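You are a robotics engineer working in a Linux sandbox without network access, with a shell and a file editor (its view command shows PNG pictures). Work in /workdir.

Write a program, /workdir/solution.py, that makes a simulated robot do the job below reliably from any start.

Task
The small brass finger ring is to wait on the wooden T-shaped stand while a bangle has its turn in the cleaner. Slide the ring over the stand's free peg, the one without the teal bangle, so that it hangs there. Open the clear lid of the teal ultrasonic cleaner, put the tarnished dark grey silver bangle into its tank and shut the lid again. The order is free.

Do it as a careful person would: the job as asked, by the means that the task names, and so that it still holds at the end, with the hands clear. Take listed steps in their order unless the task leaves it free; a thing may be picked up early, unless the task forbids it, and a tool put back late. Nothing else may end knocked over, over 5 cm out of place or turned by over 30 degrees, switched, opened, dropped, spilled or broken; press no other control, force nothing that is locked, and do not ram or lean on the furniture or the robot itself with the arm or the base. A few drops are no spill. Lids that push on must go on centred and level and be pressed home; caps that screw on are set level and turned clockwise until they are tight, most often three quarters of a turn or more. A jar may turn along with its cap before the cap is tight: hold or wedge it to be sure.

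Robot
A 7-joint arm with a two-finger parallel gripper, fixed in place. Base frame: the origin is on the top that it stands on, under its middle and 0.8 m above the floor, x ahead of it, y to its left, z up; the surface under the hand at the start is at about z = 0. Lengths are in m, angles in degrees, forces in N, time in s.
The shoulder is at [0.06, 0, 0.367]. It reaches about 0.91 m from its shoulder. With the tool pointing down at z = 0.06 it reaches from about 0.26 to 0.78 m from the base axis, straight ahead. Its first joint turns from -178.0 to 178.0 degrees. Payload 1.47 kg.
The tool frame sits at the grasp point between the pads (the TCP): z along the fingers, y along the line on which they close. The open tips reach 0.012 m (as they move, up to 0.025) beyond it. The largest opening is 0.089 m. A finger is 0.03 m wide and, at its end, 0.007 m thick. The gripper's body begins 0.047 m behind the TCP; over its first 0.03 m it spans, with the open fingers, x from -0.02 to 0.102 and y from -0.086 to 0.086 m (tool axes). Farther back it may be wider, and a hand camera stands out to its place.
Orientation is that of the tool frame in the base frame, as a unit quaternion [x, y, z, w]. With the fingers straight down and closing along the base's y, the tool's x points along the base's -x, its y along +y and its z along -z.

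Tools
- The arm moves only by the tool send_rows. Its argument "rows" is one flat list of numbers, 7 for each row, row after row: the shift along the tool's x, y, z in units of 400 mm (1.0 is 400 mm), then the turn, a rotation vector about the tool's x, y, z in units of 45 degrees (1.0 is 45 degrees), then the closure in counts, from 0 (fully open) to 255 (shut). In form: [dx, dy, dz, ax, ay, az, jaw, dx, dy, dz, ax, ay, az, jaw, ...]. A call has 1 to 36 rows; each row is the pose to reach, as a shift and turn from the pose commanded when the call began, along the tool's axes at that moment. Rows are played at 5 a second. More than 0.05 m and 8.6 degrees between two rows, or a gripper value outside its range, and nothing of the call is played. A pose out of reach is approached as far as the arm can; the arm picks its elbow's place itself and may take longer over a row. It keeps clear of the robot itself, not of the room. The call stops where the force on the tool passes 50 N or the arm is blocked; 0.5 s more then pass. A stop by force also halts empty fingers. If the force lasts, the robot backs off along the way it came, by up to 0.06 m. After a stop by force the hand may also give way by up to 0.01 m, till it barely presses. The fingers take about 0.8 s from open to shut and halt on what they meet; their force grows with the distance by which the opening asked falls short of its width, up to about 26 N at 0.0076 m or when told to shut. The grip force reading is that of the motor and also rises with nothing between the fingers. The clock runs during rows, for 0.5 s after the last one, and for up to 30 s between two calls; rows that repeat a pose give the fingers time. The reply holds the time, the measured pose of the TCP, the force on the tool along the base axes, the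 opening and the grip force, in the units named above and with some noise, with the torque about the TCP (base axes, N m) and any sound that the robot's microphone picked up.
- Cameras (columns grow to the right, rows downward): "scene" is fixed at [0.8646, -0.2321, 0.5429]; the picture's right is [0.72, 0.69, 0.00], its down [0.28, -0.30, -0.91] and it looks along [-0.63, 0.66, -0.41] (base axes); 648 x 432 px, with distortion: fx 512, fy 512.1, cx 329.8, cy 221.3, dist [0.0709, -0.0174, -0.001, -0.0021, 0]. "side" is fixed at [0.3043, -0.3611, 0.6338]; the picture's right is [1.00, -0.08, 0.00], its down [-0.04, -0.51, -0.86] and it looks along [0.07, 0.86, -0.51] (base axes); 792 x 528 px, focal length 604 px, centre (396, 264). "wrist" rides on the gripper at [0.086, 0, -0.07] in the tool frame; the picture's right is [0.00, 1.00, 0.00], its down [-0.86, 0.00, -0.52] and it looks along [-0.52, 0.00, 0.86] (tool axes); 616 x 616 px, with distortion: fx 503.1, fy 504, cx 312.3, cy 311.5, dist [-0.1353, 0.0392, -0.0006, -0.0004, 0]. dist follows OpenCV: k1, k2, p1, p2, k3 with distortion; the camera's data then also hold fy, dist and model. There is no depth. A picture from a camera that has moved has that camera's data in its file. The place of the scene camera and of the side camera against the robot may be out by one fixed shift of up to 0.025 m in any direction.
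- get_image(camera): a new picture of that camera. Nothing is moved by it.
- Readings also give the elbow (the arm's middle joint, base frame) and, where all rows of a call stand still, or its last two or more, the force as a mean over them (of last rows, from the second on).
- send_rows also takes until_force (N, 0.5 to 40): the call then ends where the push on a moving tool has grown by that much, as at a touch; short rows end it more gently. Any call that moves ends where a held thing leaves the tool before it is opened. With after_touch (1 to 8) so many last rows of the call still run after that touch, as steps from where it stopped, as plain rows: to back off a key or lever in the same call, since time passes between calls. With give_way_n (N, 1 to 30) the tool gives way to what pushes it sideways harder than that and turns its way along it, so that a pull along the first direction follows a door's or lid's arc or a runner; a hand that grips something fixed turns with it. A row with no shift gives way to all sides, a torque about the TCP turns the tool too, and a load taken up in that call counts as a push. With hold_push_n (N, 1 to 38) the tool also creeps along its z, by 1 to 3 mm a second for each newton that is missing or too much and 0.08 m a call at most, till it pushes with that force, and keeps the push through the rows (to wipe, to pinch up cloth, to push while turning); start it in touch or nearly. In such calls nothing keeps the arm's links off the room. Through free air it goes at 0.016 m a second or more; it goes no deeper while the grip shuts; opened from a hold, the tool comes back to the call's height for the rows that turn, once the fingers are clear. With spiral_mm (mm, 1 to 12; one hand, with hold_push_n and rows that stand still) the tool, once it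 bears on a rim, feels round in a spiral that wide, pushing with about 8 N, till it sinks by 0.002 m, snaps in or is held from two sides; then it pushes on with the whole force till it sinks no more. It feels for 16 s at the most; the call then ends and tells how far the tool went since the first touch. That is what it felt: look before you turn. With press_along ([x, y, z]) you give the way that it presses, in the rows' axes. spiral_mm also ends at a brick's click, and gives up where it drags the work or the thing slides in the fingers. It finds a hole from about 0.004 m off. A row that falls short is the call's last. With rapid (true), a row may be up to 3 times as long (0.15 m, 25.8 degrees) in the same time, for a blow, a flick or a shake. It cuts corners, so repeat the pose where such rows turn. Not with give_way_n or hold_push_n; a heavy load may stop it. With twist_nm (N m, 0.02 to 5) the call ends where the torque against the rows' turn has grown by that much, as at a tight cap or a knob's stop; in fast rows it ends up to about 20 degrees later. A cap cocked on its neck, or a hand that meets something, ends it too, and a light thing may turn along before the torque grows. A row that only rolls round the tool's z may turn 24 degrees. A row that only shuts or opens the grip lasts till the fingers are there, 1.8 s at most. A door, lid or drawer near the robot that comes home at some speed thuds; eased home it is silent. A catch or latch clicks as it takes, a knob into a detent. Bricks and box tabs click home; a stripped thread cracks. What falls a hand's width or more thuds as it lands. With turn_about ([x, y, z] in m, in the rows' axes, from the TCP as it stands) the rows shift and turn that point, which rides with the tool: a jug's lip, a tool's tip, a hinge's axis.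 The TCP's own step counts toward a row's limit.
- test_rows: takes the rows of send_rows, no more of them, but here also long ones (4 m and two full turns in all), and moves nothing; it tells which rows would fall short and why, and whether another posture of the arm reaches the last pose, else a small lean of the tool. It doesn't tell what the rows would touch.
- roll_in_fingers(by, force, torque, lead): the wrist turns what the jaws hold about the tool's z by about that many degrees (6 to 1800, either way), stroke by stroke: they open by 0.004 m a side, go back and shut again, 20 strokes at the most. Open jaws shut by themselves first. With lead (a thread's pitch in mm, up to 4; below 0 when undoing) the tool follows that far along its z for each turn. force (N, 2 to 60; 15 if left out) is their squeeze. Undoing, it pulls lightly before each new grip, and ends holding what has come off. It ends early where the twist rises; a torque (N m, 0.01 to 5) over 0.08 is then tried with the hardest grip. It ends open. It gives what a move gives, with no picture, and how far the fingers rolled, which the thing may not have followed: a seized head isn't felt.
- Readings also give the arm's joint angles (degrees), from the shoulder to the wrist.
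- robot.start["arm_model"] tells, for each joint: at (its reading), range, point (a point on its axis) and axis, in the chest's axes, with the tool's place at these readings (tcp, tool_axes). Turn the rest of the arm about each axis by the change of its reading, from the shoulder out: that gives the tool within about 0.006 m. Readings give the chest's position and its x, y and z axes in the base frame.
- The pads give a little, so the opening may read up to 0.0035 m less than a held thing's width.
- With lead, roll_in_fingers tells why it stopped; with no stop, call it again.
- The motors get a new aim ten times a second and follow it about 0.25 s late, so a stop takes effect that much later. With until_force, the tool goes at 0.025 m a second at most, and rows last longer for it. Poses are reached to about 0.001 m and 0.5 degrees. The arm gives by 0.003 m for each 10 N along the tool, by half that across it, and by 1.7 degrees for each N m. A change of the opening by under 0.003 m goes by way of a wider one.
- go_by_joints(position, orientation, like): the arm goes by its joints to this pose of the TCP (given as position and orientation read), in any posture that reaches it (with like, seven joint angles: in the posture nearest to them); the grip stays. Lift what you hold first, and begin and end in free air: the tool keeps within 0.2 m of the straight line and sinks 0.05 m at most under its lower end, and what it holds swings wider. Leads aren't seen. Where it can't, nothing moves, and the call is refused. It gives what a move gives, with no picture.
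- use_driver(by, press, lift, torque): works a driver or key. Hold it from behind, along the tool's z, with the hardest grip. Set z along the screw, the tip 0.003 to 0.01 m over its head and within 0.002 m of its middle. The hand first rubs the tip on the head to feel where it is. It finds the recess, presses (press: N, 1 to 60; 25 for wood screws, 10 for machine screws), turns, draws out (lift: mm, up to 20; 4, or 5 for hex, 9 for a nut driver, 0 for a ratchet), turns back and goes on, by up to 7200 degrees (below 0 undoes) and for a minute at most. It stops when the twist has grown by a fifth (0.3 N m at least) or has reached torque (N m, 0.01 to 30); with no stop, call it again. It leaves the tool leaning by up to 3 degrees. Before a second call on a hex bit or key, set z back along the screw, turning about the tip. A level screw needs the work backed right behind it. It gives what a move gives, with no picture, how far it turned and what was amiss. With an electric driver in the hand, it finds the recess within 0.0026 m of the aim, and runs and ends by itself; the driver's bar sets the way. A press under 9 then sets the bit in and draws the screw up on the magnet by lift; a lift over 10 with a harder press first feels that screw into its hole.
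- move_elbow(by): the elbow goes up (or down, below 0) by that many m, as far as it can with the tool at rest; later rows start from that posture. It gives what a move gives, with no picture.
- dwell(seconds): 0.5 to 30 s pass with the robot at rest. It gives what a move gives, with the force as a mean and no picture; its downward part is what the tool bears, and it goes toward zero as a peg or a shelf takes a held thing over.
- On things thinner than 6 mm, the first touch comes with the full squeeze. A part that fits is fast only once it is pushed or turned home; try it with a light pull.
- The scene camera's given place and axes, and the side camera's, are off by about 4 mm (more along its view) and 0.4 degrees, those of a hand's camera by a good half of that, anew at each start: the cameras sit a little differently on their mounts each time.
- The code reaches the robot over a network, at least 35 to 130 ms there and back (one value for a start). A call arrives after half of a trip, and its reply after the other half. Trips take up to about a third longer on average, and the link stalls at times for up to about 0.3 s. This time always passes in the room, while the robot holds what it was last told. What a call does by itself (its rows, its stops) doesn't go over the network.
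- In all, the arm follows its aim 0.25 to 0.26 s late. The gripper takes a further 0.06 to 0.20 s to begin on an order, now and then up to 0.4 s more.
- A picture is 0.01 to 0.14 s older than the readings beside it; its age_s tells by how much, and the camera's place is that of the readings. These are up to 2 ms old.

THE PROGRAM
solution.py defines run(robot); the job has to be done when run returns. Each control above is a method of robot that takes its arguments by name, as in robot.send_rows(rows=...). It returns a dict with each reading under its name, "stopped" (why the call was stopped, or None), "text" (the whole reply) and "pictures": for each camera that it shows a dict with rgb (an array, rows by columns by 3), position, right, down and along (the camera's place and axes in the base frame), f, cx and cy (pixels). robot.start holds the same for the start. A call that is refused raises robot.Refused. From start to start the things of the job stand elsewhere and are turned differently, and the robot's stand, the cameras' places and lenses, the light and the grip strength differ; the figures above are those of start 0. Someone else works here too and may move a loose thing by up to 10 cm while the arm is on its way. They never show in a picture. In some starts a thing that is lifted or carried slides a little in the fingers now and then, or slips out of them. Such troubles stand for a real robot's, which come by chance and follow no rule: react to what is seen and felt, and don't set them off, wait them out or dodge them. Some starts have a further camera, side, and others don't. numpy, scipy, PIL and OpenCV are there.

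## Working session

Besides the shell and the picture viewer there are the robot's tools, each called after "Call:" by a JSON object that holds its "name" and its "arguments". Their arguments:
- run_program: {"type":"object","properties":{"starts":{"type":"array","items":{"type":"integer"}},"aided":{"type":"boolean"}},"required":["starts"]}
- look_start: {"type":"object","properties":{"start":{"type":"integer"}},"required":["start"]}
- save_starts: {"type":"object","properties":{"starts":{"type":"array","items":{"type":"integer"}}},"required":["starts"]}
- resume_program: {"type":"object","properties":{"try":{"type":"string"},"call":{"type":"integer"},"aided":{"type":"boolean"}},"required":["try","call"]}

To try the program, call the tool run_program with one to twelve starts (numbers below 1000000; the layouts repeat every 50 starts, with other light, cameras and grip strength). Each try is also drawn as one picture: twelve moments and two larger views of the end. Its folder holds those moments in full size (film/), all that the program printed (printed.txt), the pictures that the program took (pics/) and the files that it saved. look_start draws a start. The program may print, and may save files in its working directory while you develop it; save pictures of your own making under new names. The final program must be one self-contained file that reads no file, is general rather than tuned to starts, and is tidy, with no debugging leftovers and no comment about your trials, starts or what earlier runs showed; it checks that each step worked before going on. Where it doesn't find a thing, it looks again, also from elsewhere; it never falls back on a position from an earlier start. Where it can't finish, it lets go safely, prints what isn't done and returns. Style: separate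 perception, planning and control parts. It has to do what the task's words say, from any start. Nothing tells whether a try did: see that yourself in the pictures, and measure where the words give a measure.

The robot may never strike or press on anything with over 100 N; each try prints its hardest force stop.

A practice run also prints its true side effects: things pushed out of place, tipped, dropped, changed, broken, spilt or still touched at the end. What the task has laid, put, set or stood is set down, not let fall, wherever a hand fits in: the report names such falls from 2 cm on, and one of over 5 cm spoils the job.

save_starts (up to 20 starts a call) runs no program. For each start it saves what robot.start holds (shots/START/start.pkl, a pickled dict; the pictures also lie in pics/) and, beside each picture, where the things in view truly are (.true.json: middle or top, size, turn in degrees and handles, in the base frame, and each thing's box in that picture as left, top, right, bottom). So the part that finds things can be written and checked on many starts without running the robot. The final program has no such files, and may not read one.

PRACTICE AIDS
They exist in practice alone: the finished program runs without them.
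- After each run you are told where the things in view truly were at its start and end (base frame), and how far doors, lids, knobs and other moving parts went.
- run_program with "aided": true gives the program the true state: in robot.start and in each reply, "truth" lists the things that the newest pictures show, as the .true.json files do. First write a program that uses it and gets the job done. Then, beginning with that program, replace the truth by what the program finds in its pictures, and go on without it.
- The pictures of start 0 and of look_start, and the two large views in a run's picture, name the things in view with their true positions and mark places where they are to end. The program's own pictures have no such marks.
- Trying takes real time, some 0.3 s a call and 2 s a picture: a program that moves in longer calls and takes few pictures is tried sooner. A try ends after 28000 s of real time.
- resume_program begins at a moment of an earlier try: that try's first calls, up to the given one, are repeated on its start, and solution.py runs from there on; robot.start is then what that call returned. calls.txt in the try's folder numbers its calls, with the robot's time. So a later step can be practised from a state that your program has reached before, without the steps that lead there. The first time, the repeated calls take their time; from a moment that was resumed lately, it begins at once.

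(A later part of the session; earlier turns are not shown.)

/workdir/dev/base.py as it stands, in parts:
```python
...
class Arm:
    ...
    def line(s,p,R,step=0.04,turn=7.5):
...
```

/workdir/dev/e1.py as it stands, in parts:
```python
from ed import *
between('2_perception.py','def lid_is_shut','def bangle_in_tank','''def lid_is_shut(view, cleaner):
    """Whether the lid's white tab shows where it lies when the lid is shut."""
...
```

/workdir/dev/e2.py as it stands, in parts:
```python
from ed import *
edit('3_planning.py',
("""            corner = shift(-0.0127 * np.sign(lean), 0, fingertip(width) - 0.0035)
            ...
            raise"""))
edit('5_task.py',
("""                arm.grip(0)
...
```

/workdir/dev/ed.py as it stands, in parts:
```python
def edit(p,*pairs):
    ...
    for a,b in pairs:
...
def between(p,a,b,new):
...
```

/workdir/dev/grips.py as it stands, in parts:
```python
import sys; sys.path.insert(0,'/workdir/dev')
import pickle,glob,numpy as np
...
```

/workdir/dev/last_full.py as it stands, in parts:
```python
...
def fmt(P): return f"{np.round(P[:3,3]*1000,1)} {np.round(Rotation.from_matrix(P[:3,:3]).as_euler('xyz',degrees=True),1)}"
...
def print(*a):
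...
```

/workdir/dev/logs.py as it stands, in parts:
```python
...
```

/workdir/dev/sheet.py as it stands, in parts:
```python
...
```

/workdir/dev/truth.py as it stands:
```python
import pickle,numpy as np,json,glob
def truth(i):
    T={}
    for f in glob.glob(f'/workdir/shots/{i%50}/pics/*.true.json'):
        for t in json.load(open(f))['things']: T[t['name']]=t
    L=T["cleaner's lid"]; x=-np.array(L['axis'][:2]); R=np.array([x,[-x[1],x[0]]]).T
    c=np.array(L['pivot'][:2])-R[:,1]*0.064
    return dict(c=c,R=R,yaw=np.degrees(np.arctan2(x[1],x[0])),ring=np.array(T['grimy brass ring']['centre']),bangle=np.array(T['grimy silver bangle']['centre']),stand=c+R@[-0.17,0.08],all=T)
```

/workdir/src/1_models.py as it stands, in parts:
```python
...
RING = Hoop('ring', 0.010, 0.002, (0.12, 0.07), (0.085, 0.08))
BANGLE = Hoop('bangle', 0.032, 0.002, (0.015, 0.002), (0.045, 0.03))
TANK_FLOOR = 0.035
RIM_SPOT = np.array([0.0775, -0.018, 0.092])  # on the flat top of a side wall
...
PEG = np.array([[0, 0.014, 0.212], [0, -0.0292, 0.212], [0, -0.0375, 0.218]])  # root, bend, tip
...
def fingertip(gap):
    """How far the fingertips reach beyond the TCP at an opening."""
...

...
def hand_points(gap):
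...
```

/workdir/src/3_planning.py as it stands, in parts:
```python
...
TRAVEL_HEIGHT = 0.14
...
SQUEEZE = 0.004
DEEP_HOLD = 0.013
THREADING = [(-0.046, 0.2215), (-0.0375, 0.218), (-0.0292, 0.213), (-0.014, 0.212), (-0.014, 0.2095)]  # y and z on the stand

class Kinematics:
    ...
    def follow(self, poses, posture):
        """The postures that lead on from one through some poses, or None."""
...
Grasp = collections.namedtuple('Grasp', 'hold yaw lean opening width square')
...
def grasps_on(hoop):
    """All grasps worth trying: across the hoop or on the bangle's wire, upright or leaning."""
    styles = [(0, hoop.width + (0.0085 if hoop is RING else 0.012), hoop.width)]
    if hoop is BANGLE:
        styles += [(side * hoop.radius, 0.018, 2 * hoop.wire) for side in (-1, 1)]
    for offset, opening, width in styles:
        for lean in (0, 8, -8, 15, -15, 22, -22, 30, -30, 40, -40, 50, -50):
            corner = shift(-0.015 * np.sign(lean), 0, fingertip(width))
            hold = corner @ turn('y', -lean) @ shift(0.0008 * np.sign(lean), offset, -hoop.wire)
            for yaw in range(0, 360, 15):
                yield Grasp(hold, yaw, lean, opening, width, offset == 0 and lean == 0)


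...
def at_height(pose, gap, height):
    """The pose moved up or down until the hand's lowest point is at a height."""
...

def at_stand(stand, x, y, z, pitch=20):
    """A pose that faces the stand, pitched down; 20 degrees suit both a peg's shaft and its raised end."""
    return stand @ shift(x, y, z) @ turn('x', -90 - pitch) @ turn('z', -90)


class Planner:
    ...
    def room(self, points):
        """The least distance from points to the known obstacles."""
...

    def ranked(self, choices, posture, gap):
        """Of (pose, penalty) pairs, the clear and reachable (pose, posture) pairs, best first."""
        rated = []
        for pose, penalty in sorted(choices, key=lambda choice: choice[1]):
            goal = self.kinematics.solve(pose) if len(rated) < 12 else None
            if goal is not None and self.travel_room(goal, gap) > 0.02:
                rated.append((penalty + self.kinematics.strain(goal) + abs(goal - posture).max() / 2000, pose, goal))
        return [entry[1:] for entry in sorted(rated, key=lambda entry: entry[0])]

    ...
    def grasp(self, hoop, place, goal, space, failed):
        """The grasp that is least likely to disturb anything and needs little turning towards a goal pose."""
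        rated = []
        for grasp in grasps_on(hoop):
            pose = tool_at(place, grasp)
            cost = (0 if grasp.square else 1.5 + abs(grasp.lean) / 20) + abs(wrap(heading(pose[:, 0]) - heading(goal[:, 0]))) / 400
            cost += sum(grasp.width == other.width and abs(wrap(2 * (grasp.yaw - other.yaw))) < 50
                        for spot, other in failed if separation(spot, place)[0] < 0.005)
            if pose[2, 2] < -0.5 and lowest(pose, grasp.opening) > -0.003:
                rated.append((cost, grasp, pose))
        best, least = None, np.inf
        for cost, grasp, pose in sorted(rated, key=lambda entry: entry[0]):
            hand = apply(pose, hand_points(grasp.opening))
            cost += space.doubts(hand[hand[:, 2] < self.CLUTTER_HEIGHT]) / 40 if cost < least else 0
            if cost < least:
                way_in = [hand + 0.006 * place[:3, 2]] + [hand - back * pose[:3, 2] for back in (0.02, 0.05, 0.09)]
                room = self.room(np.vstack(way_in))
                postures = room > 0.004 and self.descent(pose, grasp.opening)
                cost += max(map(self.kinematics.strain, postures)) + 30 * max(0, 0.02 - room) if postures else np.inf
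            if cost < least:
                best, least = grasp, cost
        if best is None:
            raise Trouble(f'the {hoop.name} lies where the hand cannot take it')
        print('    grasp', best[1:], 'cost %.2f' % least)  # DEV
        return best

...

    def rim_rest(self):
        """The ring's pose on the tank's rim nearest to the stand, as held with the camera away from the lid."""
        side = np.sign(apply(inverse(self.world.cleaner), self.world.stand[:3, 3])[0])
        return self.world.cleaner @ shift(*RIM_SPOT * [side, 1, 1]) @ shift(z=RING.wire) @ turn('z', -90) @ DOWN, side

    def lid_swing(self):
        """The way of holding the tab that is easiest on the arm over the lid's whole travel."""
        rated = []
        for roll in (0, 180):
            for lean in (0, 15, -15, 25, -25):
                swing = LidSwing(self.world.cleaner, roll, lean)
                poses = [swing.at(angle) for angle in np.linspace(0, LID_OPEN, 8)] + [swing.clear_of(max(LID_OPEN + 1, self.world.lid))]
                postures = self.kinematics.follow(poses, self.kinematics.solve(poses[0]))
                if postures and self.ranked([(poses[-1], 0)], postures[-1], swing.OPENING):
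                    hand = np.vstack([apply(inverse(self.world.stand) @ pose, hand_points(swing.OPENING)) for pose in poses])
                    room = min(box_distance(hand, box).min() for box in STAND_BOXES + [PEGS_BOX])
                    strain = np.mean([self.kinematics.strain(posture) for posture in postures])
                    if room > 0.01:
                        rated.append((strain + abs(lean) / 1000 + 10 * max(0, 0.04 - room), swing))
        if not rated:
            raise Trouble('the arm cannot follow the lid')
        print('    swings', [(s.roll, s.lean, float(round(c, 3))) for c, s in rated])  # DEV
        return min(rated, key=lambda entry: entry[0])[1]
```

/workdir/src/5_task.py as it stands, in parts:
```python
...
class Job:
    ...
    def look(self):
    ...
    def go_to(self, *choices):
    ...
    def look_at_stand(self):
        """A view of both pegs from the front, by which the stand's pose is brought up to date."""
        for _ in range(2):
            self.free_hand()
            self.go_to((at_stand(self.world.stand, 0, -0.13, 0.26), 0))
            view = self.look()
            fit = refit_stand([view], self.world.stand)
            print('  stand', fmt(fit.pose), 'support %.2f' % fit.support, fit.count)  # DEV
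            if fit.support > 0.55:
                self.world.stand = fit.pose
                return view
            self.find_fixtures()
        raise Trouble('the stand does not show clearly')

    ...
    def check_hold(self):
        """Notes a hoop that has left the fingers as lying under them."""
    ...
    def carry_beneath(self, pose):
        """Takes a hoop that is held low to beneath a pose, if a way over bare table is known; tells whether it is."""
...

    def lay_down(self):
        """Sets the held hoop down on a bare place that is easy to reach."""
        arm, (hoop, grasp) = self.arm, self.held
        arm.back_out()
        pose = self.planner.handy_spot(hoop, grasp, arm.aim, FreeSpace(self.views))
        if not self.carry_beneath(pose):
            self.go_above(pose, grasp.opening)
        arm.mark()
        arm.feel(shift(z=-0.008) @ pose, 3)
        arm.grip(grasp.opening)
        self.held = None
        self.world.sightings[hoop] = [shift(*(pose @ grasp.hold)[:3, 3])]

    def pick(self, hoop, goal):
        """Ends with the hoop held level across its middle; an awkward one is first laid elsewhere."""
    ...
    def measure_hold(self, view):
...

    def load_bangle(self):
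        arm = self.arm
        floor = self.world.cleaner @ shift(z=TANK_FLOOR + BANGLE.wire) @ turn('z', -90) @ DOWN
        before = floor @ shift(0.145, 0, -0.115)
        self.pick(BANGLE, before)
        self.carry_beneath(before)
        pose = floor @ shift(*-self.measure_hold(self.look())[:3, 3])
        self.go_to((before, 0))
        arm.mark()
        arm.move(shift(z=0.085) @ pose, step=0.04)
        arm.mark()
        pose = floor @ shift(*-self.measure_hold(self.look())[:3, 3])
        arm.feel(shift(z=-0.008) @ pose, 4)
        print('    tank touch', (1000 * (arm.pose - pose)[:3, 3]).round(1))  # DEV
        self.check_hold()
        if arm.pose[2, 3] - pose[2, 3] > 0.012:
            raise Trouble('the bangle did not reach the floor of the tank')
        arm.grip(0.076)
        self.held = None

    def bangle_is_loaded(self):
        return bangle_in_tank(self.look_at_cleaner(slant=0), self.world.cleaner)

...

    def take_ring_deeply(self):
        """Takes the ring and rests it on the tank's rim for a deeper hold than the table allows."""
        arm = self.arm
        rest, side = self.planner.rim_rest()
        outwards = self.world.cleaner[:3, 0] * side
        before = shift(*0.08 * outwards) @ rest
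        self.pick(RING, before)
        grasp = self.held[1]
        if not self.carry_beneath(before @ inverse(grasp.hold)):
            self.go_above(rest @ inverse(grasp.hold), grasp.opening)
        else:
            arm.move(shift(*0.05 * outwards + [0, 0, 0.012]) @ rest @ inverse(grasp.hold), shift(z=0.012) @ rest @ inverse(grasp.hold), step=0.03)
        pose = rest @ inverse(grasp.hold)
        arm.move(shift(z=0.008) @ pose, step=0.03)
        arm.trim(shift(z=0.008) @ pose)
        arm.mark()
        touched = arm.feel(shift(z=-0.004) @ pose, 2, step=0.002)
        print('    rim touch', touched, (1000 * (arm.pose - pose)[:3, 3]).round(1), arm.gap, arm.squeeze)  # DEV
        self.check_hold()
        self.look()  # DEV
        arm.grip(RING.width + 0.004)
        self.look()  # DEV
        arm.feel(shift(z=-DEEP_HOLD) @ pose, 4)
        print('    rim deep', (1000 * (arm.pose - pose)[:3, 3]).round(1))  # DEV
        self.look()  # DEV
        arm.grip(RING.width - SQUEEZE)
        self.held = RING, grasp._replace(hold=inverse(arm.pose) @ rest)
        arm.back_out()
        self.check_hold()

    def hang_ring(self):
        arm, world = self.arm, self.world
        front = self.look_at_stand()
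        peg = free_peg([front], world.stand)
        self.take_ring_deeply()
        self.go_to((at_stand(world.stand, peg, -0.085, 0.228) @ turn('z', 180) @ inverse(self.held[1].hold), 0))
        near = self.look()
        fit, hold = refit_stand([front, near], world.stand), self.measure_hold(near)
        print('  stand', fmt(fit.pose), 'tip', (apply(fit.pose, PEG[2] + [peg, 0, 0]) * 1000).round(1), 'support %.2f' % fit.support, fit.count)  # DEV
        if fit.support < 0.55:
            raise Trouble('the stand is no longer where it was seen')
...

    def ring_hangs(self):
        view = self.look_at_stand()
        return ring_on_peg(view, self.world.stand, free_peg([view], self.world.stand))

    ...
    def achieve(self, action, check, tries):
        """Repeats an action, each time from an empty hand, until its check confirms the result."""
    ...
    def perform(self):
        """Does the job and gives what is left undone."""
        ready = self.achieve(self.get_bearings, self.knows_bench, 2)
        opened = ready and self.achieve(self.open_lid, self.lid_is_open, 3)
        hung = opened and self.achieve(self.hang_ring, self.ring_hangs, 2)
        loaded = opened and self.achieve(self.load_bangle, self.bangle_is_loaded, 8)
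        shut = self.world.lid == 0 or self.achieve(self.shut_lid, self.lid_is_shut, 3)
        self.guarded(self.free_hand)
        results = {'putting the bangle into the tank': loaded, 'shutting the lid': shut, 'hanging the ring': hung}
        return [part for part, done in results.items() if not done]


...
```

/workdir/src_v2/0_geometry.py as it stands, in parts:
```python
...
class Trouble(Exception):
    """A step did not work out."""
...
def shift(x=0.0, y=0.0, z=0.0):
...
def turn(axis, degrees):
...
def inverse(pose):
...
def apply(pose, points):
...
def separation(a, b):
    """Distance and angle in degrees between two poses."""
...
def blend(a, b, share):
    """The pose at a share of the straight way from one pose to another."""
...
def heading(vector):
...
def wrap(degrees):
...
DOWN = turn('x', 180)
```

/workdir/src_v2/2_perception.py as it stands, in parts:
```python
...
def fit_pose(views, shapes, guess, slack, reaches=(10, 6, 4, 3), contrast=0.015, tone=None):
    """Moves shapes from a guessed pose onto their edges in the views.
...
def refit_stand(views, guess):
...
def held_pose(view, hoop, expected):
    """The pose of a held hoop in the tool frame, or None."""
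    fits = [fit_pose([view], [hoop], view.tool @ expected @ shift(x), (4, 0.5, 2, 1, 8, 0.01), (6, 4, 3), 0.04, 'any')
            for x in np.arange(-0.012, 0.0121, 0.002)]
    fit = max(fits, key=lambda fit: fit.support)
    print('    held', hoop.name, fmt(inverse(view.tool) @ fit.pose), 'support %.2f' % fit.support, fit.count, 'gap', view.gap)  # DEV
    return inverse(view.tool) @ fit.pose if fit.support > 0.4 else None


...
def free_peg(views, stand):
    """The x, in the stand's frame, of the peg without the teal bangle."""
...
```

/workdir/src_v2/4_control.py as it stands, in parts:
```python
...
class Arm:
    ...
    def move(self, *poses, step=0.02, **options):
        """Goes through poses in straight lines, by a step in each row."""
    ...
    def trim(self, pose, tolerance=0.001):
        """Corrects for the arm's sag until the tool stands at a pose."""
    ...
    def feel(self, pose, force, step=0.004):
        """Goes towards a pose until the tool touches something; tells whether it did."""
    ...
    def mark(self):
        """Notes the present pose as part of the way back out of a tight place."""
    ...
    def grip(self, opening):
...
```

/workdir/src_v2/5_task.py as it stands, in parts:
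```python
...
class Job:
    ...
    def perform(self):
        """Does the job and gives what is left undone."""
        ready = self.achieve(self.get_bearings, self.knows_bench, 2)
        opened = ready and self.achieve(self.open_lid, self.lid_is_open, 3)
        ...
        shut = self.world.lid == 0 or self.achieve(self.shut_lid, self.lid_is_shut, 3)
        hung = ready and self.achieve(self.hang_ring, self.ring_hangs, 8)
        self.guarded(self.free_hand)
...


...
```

Call:
{"name": "run_program", "arguments": {"starts": [23]}}

```text
start 23: the program ran to its end; ended at 278 s after 162 calls; force stops 0; side effects: none; picture: runs/021_start23/film.png
truly, at the start (base frame, m): grimy brass ring middle [0.548, 0.115, 0.002], turned -68.0 degrees; right peg of the stand top [0.497, 0.43, 0.215], turned 0.0 degrees; cleaner's lid middle [0.61, 0.358, 0.095], turned to -0.0 degrees (shut 0.0, open 100.0); grimy silver bangle middle [0.754, 0.082, 0.002], turned 129.0 degrees; cleaner's tank top [0.61, 0.36, 0.035], turned 0.0 degrees; enamelled bangle middle [0.393, 0.444, 0.191], turned 0.0 degrees; display stand middle [0.443, 0.44, 0.114], turned 0.0 degrees; spiral bead earring middle [0.249, 0.392, 0.006], turned 0.0 degrees; amber resin bead middle [0.294, 0.436, 0.012], turned 0.0 degrees; spiral bead middle [0.261, 0.394, 0.006], turned -3.0 degrees; pliers handle middle [0.266, 0.447, 0.01], turned to -0.0 degrees (shut 0.0, open 26.0); engraved barrel bead middle [0.214, 0.356, 0.006], turned -65.0 degrees; abalone shell middle [0.204, 0.457, 0.008], turned 0.0 degrees; brooch needle middle [0.22, 0.383, 0.002], turned to -0.0 degrees (shut 0.0, open 120.0); threaded crystal bead middle [0.246, 0.359, 0.003], turned to 0.0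 degrees (shut -149.0, open 171.0); ground-open cowrie shell middle [0.291, 0.404, 0.005], turned -96.0 degrees
truly, at the end (base frame, m): grimy brass ring middle [0.498, 0.427, 0.208], turned -2.0 degrees; right peg of the stand top [0.498, 0.43, 0.215], turned 0.0 degrees; cleaner's lid middle [0.61, 0.358, 0.095], turned to -0.0 degrees (shut 0.0, open 100.0); grimy silver bangle middle [0.611, 0.359, 0.038], turned 114.0 degrees; cleaner's tank top [0.61, 0.36, 0.035], turned 0.0 degrees; ultrasonic cleaner middle [0.61, 0.341, 0.046], turned 0.0 degrees; cleaner's time key middle [0.57, 0.28, 0.035], slid to -0.0 (shut 0.0, open 0.002); cleaner's start key middle [0.65, 0.28, 0.035], slid to -0.0 (shut 0.0, open 0.002); enamelled bangle middle [0.393, 0.444, 0.191], turned 0.0 degrees; display stand middle [0.443, 0.44, 0.114], turned 0.0 degrees; UV lamp middle [0.825, 0.38, 0.036], turned 0.0 degrees; ultrasonic cleaner cord middle [0.612, 0.519, 0.011]; UV lamp's start key middle [0.865, 0.35, 0.073], slid to -0.0 (shut 0.0, open 0.002); ultrasonic cleaner plug middle [0.62, 0.598, 0.08], turned 0.0 degrees; UV lamp's drawer middle [0.825, 0.355, 0.018], slid to 0.0 (shut 0.0, open 0.085); resin bezel pendant middle [0.76, 0.163, 0.002], turned 0.0 degrees
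truly, parts that move: cleaner's lid turns from 0 (shut) to 100 (open) degrees: -0 at the start, -0 to 98.3 on the way, -0 at the end; pliers handle turns from 0 (shut) to 26 (open) degrees: -0 at the start, -0 to -0 on the way, -0 at the end; brooch needle turns from 0 (shut) to 120 (open) degrees: -0 at the start, -0 to -0 on the way, -0 at the end; threaded crystal bead turns from -149 (shut) to 171 (open) degrees: 0 at the start, 0 to 0 on the way, 0 at the end; threaded glass bead turns from -152 (shut) to 168 (open) degrees: -0 at the start, -0 to -0 on the way, -0 at the end; earring hook turns from -100 (shut) to 100 (open) degrees: -0 at the start, -0 to -0 on the way, -0 at the end; cleaner's time key slides from 0 (shut) to 2 (open) mm: -0 at the start, -0 to -0 on the way, -0 at the end; cleaner's start key slides from 0 (shut) to 2 (open) mm: -0 at the start, -0 to -0 on the way, -0 at the end
The job is done.
```

```bash
cd /workdir && sed -n '/== hang_ring/,/== load_bangle/p' runs/021_start23/dev.txt | cut -c1-170; python dev/logs.py "021_start23" "range(10,18)" 4 480
```

```text
== hang_ring
    travel [447.5 310.4 259.4] [-176.1  -70.5   86.5] [  15.   11.    1.  136.   92.   65. -143.] legs 5
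  stand [439.9 448.1   1.1] [1.9 1.6 0.4] support 0.78 460
    teal 1.00 0.00
    travel [557.   79.9 198.8] [180.  -31.2 103.3] [  -5.   22.    3.  112.   34.   60. -127.] legs 1
    ring [0.5473 0.1156 0.002 ] strength 1.34 support 1.00 96 [0.127 0.061] mismatch 0.14
    travel [565.7  35.6 184.7] [179.9   3.8 -76.8] [  3.  19.  -0. 118.   5.  44.  76.] legs 4
    ring [0.5473 0.1156 0.002 ] strength 1.34 support 1.00 96 [0.127 0.061] mismatch 0.14
    ring [0.5485 0.1147 0.002 ] strength 1.36 support 0.96 96 [0.13  0.061] mismatch 0.16
    grasp (240, 0, 0.0325, 0.024, True) cost 0.50
    travel [547.3 115.6 164.6] [-180.    0. -120.] [ 15.  19.  -1. 121.   1.  40. 133.] legs 1
    ring [0.5479 0.1152 0.002 ] strength 1.67 support 0.86 96 [0.143 0.071] mismatch 0.27
    ring [0.5477 0.1149 0.002 ] strength 1.76 support 0.83 96 [0.144 0.064] mismatch 0.29
      trim [ 0.1  0.6 -0.1] 0.25
    touch [-0.1  0.8  0.1] growth 0.0004
    gripped 0.0236 9.6 [-0.2  0.9 -0.3]
      bow 0 cost 0.08 room -0.001
      bow 0.04 cost 0.91 room -0.014
      bow -0.04 cost 0.20 room 0.009
      bow 0.08 cost 16.62 room -0.024
      bow -0.08 cost 3.92 room 0.009
      bow 0.13 cost 35.43 room -0.038
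      bow -0.13 cost 30.26 room 0.009
    low path True cost 0.30
      trim [ 0.  -1.   2.5] 0.27
      trim [-0.1  0.1 -1.1] 0.42
      trim [0.9 0.3 0.3] 0.39
    rim touch True [ 0.4 -0.   0.4] 0.0236 9.9
    rim deep [ -0.5  -0.1 -12.9]
    travel [498.5 345.9 227.9] [174.4  72.  -94.8] [ 15.  25.   3. 123.  94.  65.  36.] legs 4
    held ring [-1.1 -0.2 11.7] [ 0.3 -0.8 -0.1] support 0.78 78 gap 0.0235
  stand [440.  441.9   1.8] [ 0.3  1.5 -0. ] tip [497.6 403.1 218.1] support 0.94 824
      trim [-0.2 -1.1 -0.2] 0.18
      trim [-0.2 -0.6 -0.4] 0.18
      trim [-0.2 -0.4  0.4] 0.18
      trim [ 0.2 -0.4 -0.9] 0.18
      trim [ 0.3 -0.4 -0.2] 0.18
    held ring [-0.7 -0.1 11.1] [ 0.3 -0.8 -0.1] support 0.69 78 gap 0.0235
  ring on peg [  0.3 -15.7  -3.9] support 0.97 386
    travel [446.7 310.4 260.9] [-175.6  -70.3   85.8] [  15.   11.    1.  136.   91.   65. -143.] legs 3
  stand [440.3 441.9   1.4] [ 0.2  1.5 -0.2] support 0.91 461
    teal 0.96 0.00
    hanging [ 52.5 -12.6 206.9] [91.9  0.  -0.2] support 0.64 96
== load_bangle
```

View /workdir/v/a.jpg

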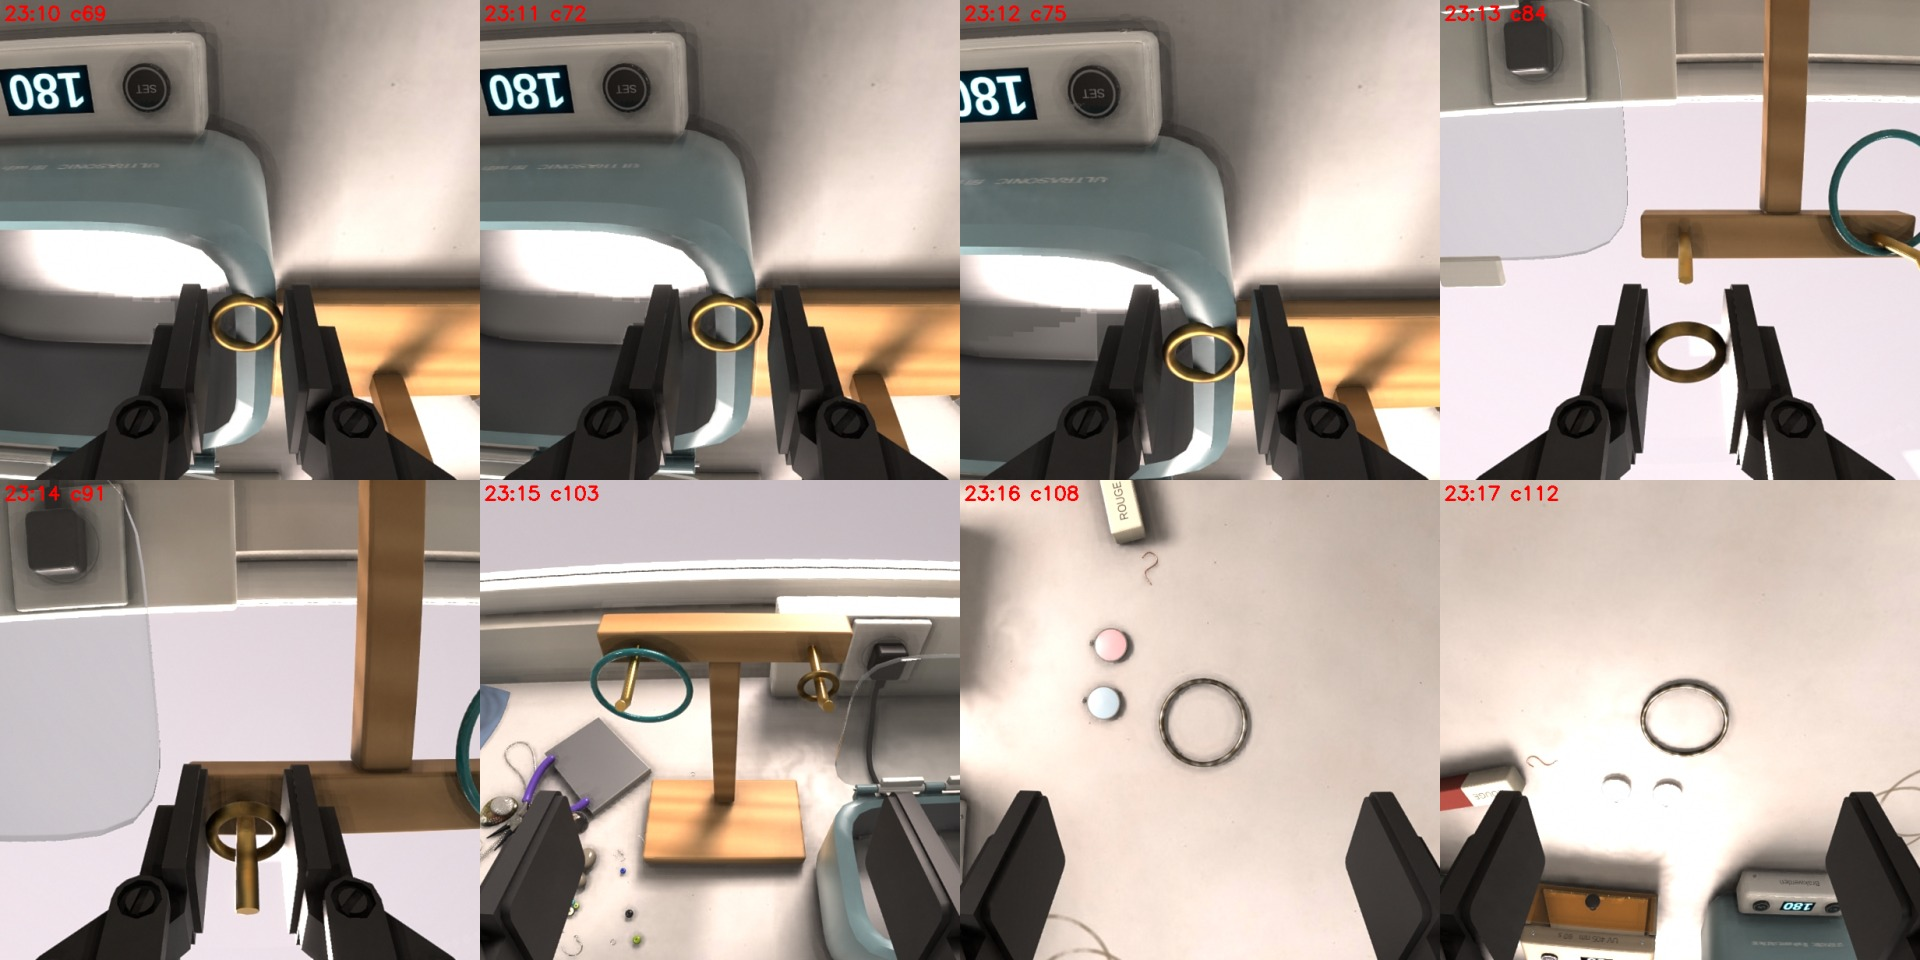

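```bash
cd /workdir && cat > /tmp/e.py <<'E'
import sys; sys.path.insert(0,'/workdir/dev')
from ed import *
edit('3_planning.py',
('''        for lean in (0, 8, -8, 15, -15, 22, -22, 30, -30, 40, -40, 50, -50):
            corner = shift(-0.015 * np.sign(lean), 0, fingertip(width))
            hold = corner @ turn('y', -lean) @ shift(0.0008 * np.sign(lean), offset, -hoop.wire)
            for yaw in range(0, 360, 15):
                yield Grasp(hold, yaw, lean, opening, width, offset == 0 and lean == 0)
''','''        tips = shift(z=fingertip(width))
        holds = [(0, tips @ shift(x)) for x in (0, 0.006, -0.006, 0.011, -0.011)]
        holds += [(side * lean, tips @ shift(-0.015 * side) @ turn('y', -side * lean) @ shift(0.0008 * side))
                  for lean in (8, 15, 22, 30, 40, 50) for side in (1, -1)]
        for (lean, hold), yaw in itertools.product(holds, range(0, 360, 15)):
            yield Grasp(hold @ shift(0, offset, -hoop.wire), yaw, lean, opening, width, offset == 0 and lean == 0)
'''),
("            cost = (0 if grasp.square else 1.5 + abs(grasp.lean) / 20) + abs(wrap(heading(pose[:, 0]) - heading(goal[:, 0]))) / 400\n",
 "            cost = 50 * abs(grasp.hold[0, 3]) if grasp.square else 1.5 + abs(grasp.lean) / 20\n            cost += abs(wrap(heading(pose[:, 0]) - heading(goal[:, 0]))) / 400\n"),
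('''def at_stand(stand, x, y, z, pitch=20):
    """A pose that faces the stand, pitched down; 20 degrees suit both a peg's shaft and its raised end."""
    return stand @ shift(x, y, z) @ turn('x', -90 - pitch) @ turn('z', -90)
''','''def at_stand(stand, x, y, z, roll=90):
    """A pose that faces the stand, pitched down so as to suit both a peg's shaft and its raised end."""
    return stand @ shift(x, y, z) @ turn('x', -110) @ turn('z', roll)


def at_cleaner(cleaner, x, y, z):
    """A pose that points down, with the camera away from the open lid."""
    return cleaner @ shift(x, y, z) @ turn('z', -90) @ DOWN
'''),
("    def ranked(self,",'''    def is_straight(self, start, end, posture, gap):
        """Whether the hand can go from one pose to another in a straight line."""
        poses = [blend(start, end, share) for share in np.linspace(0, 1, 9)[1:]]
        hand = np.vstack([apply(pose, hand_points(gap)) for pose in poses])
        print('    straight', self.room(hand))  # DEV
        return self.room(hand) > 0.006 and self.kinematics.follow(poses, posture) is not None

    def ranked(self,'''))
between('3_planning.py',"    def rim_rest(self):","    def lid_swing",'')
edit('3_planning.py',("DEEP_HOLD = 0.013\n","DEEP_HOLD = 0.014\nOVER_RIM = 0.107\n"))
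edit('5_task.py',("at_stand(self.world.stand, 0, -0.13, 0.26)","at_stand(self.world.stand, 0, -0.13, 0.26, roll=-90)"))
between('5_task.py',"    def load_bangle(self):","    def bangle_is_loaded",'''    def load_bangle(self):
        arm, cleaner = self.arm, self.world.cleaner
        floor = TANK_FLOOR + BANGLE.wire
        self.pick(BANGLE, at_cleaner(cleaner, 0, -0.145, 0))
        self.bring(at_cleaner(cleaner, 0, -0.145, OVER_RIM))
        in_hand = shift(*-self.measure_hold(self.look())[:3, 3])
        way = [at_cleaner(cleaner, 0, y, z) @ in_hand for y, z in ((-0.12, OVER_RIM), (0, OVER_RIM), (0, floor + 0.02))]
        arm.move(*way, step=0.025)
        arm.feel(at_cleaner(cleaner, 0, 0, floor - 0.008) @ in_hand, 4)
        depth = (inverse(at_cleaner(cleaner, 0, 0, floor) @ in_hand) @ arm.pose)[2, 3]
        print('    tank touch %.4f' % depth)  # DEV
        self.check_hold()
        if depth < -0.012:
            raise Trouble('the bangle did not reach the floor of the tank')
        arm.grip(0.076)
        self.held = None

''')
between('5_task.py',"    def take_ring_deeply(self):","    def ring_hangs",'''    def take_ring_deeply(self):
        """Takes the ring and rests it on the tank's rim, for a deeper hold than the table allows."""
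        arm, cleaner = self.arm, self.world.cleaner
        side = np.sign(apply(inverse(cleaner), self.world.stand[:3, 3])[0])
        x, y, z = RIM_SPOT + [0, 0, RING.wire]
        rest, before = at_cleaner(cleaner, side * x, y, z), at_cleaner(cleaner, side * (x + 0.08), y - 0.01, OVER_RIM)
        self.pick(RING, before)
        self.bring(before)
        grasp = self.held[1]
        pose = rest @ inverse(grasp.hold)
        arm.move(at_cleaner(cleaner, side * (x + 0.045), y, OVER_RIM) @ inverse(grasp.hold),
                 at_cleaner(cleaner, side * x, y, OVER_RIM) @ inverse(grasp.hold), shift(z=0.004) @ pose, step=0.025)
        arm.feel(shift(z=-0.004) @ pose, 2, step=0.003)
        miss = (inverse(pose) @ arm.pose)[:3, 3]
        print('    rim touch', (1000 * miss).round(1), arm.gap, arm.squeeze)  # DEV
        self.check_hold()
        if abs(miss[2]) > 0.003:
            raise Trouble('the ring has not come to rest on the rim')
        arm.grip(RING.width + 0.004)
        arm.feel(rest @ shift(z=DEEP_HOLD - fingertip(RING.width)), 4)
        arm.grip(RING.width - SQUEEZE)
        self.held = RING, grasp._replace(hold=inverse(arm.pose) @ rest)
        arm.move(at_height(arm.aim, RING.width, OVER_RIM), step=0.01)
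        self.check_hold()

    def hang_ring(self):
        arm, world = self.arm, self.world
        front = self.look_at_stand()
        peg = free_peg([front], world.stand)
        self.take_ring_deeply()
        before = at_stand(world.stand, peg, -0.085, 0.228) @ inverse(self.held[1].hold)
        if self.planner.is_straight(arm.aim, before, arm.posture, arm.span):
            arm.move(before)
        else:
            self.go_to((before, 0))
        near = self.look()
        fit, hold = refit_stand([front, near], world.stand), self.measure_hold(near)
        print('  stand', fmt(fit.pose), 'tip', (apply(fit.pose, PEG[2] + [peg, 0, 0]) * 1000).round(1), 'support %.2f' % fit.support, fit.count)  # DEV
        if fit.support < 0.55:
            raise Trouble('the stand is no longer where it was seen')
        world.stand = fit.pose
        for y, z in THREADING:
            pose = at_stand(world.stand, peg, y, z) @ inverse(hold)
            arm.mark()
            arm.move(pose, step=max(0.003, separation(arm.aim, pose)[0] / 4))
            arm.trim(pose, 0.0015)
        view = self.look()
        fit = refit_stand([view], world.stand)
        ring = (inverse(fit.pose) @ view.tool @ self.measure_hold(view))[:3, 3] - [peg, 0, PEG[0, 2]]
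        print('  ring on peg', (ring * 1000).round(1), 'support %.2f' % fit.support, fit.count)  # DEV
        if fit.support < 0.4 or np.hypot(ring[0], ring[2]) > RING.radius - RING.wire or ring[1] < PEG[1, 1]:
            raise Trouble('the ring has not gone over the peg')
        arm.grip(RING.width + 0.008)
        self.held = None

''')
edit('5_task.py',("    def lay_down(self):",'''    def bring(self, place):
        """Takes the held hoop to a place, or to beneath it where it can be carried low."""
        grasp = self.held[1]
        pose = place @ inverse(grasp.hold)
        if not self.carry_beneath(pose):
            self.go_to((at_height(pose, grasp.width, TRAVEL_HEIGHT), 0))

    def lay_down(self):'''),
("self.achieve(self.hang_ring, self.ring_hangs, 2)","self.achieve(self.hang_ring, self.ring_hangs, 8)"))
edit('2_perception.py',('''    fits = [fit_pose([view], [hoop], view.tool @ expected @ shift(x), (4, 0.5, 2, 1, 8, 0.01), (6, 4, 3), 0.04, 'any')
            for x in np.arange(-0.012, 0.0121, 0.002)]
''','''    fits = [fit_pose([view], [hoop], view.tool @ expected @ shift(x), (4, 0.5, 4, 1, 8, 0.01), (6, 4, 3), 0.04, 'any')
            for x in np.arange(-0.012, 0.0121, 0.002)]
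'''))
E
python /tmp/e.py && dev/build.sh && echo ok
```

```text
ok
```

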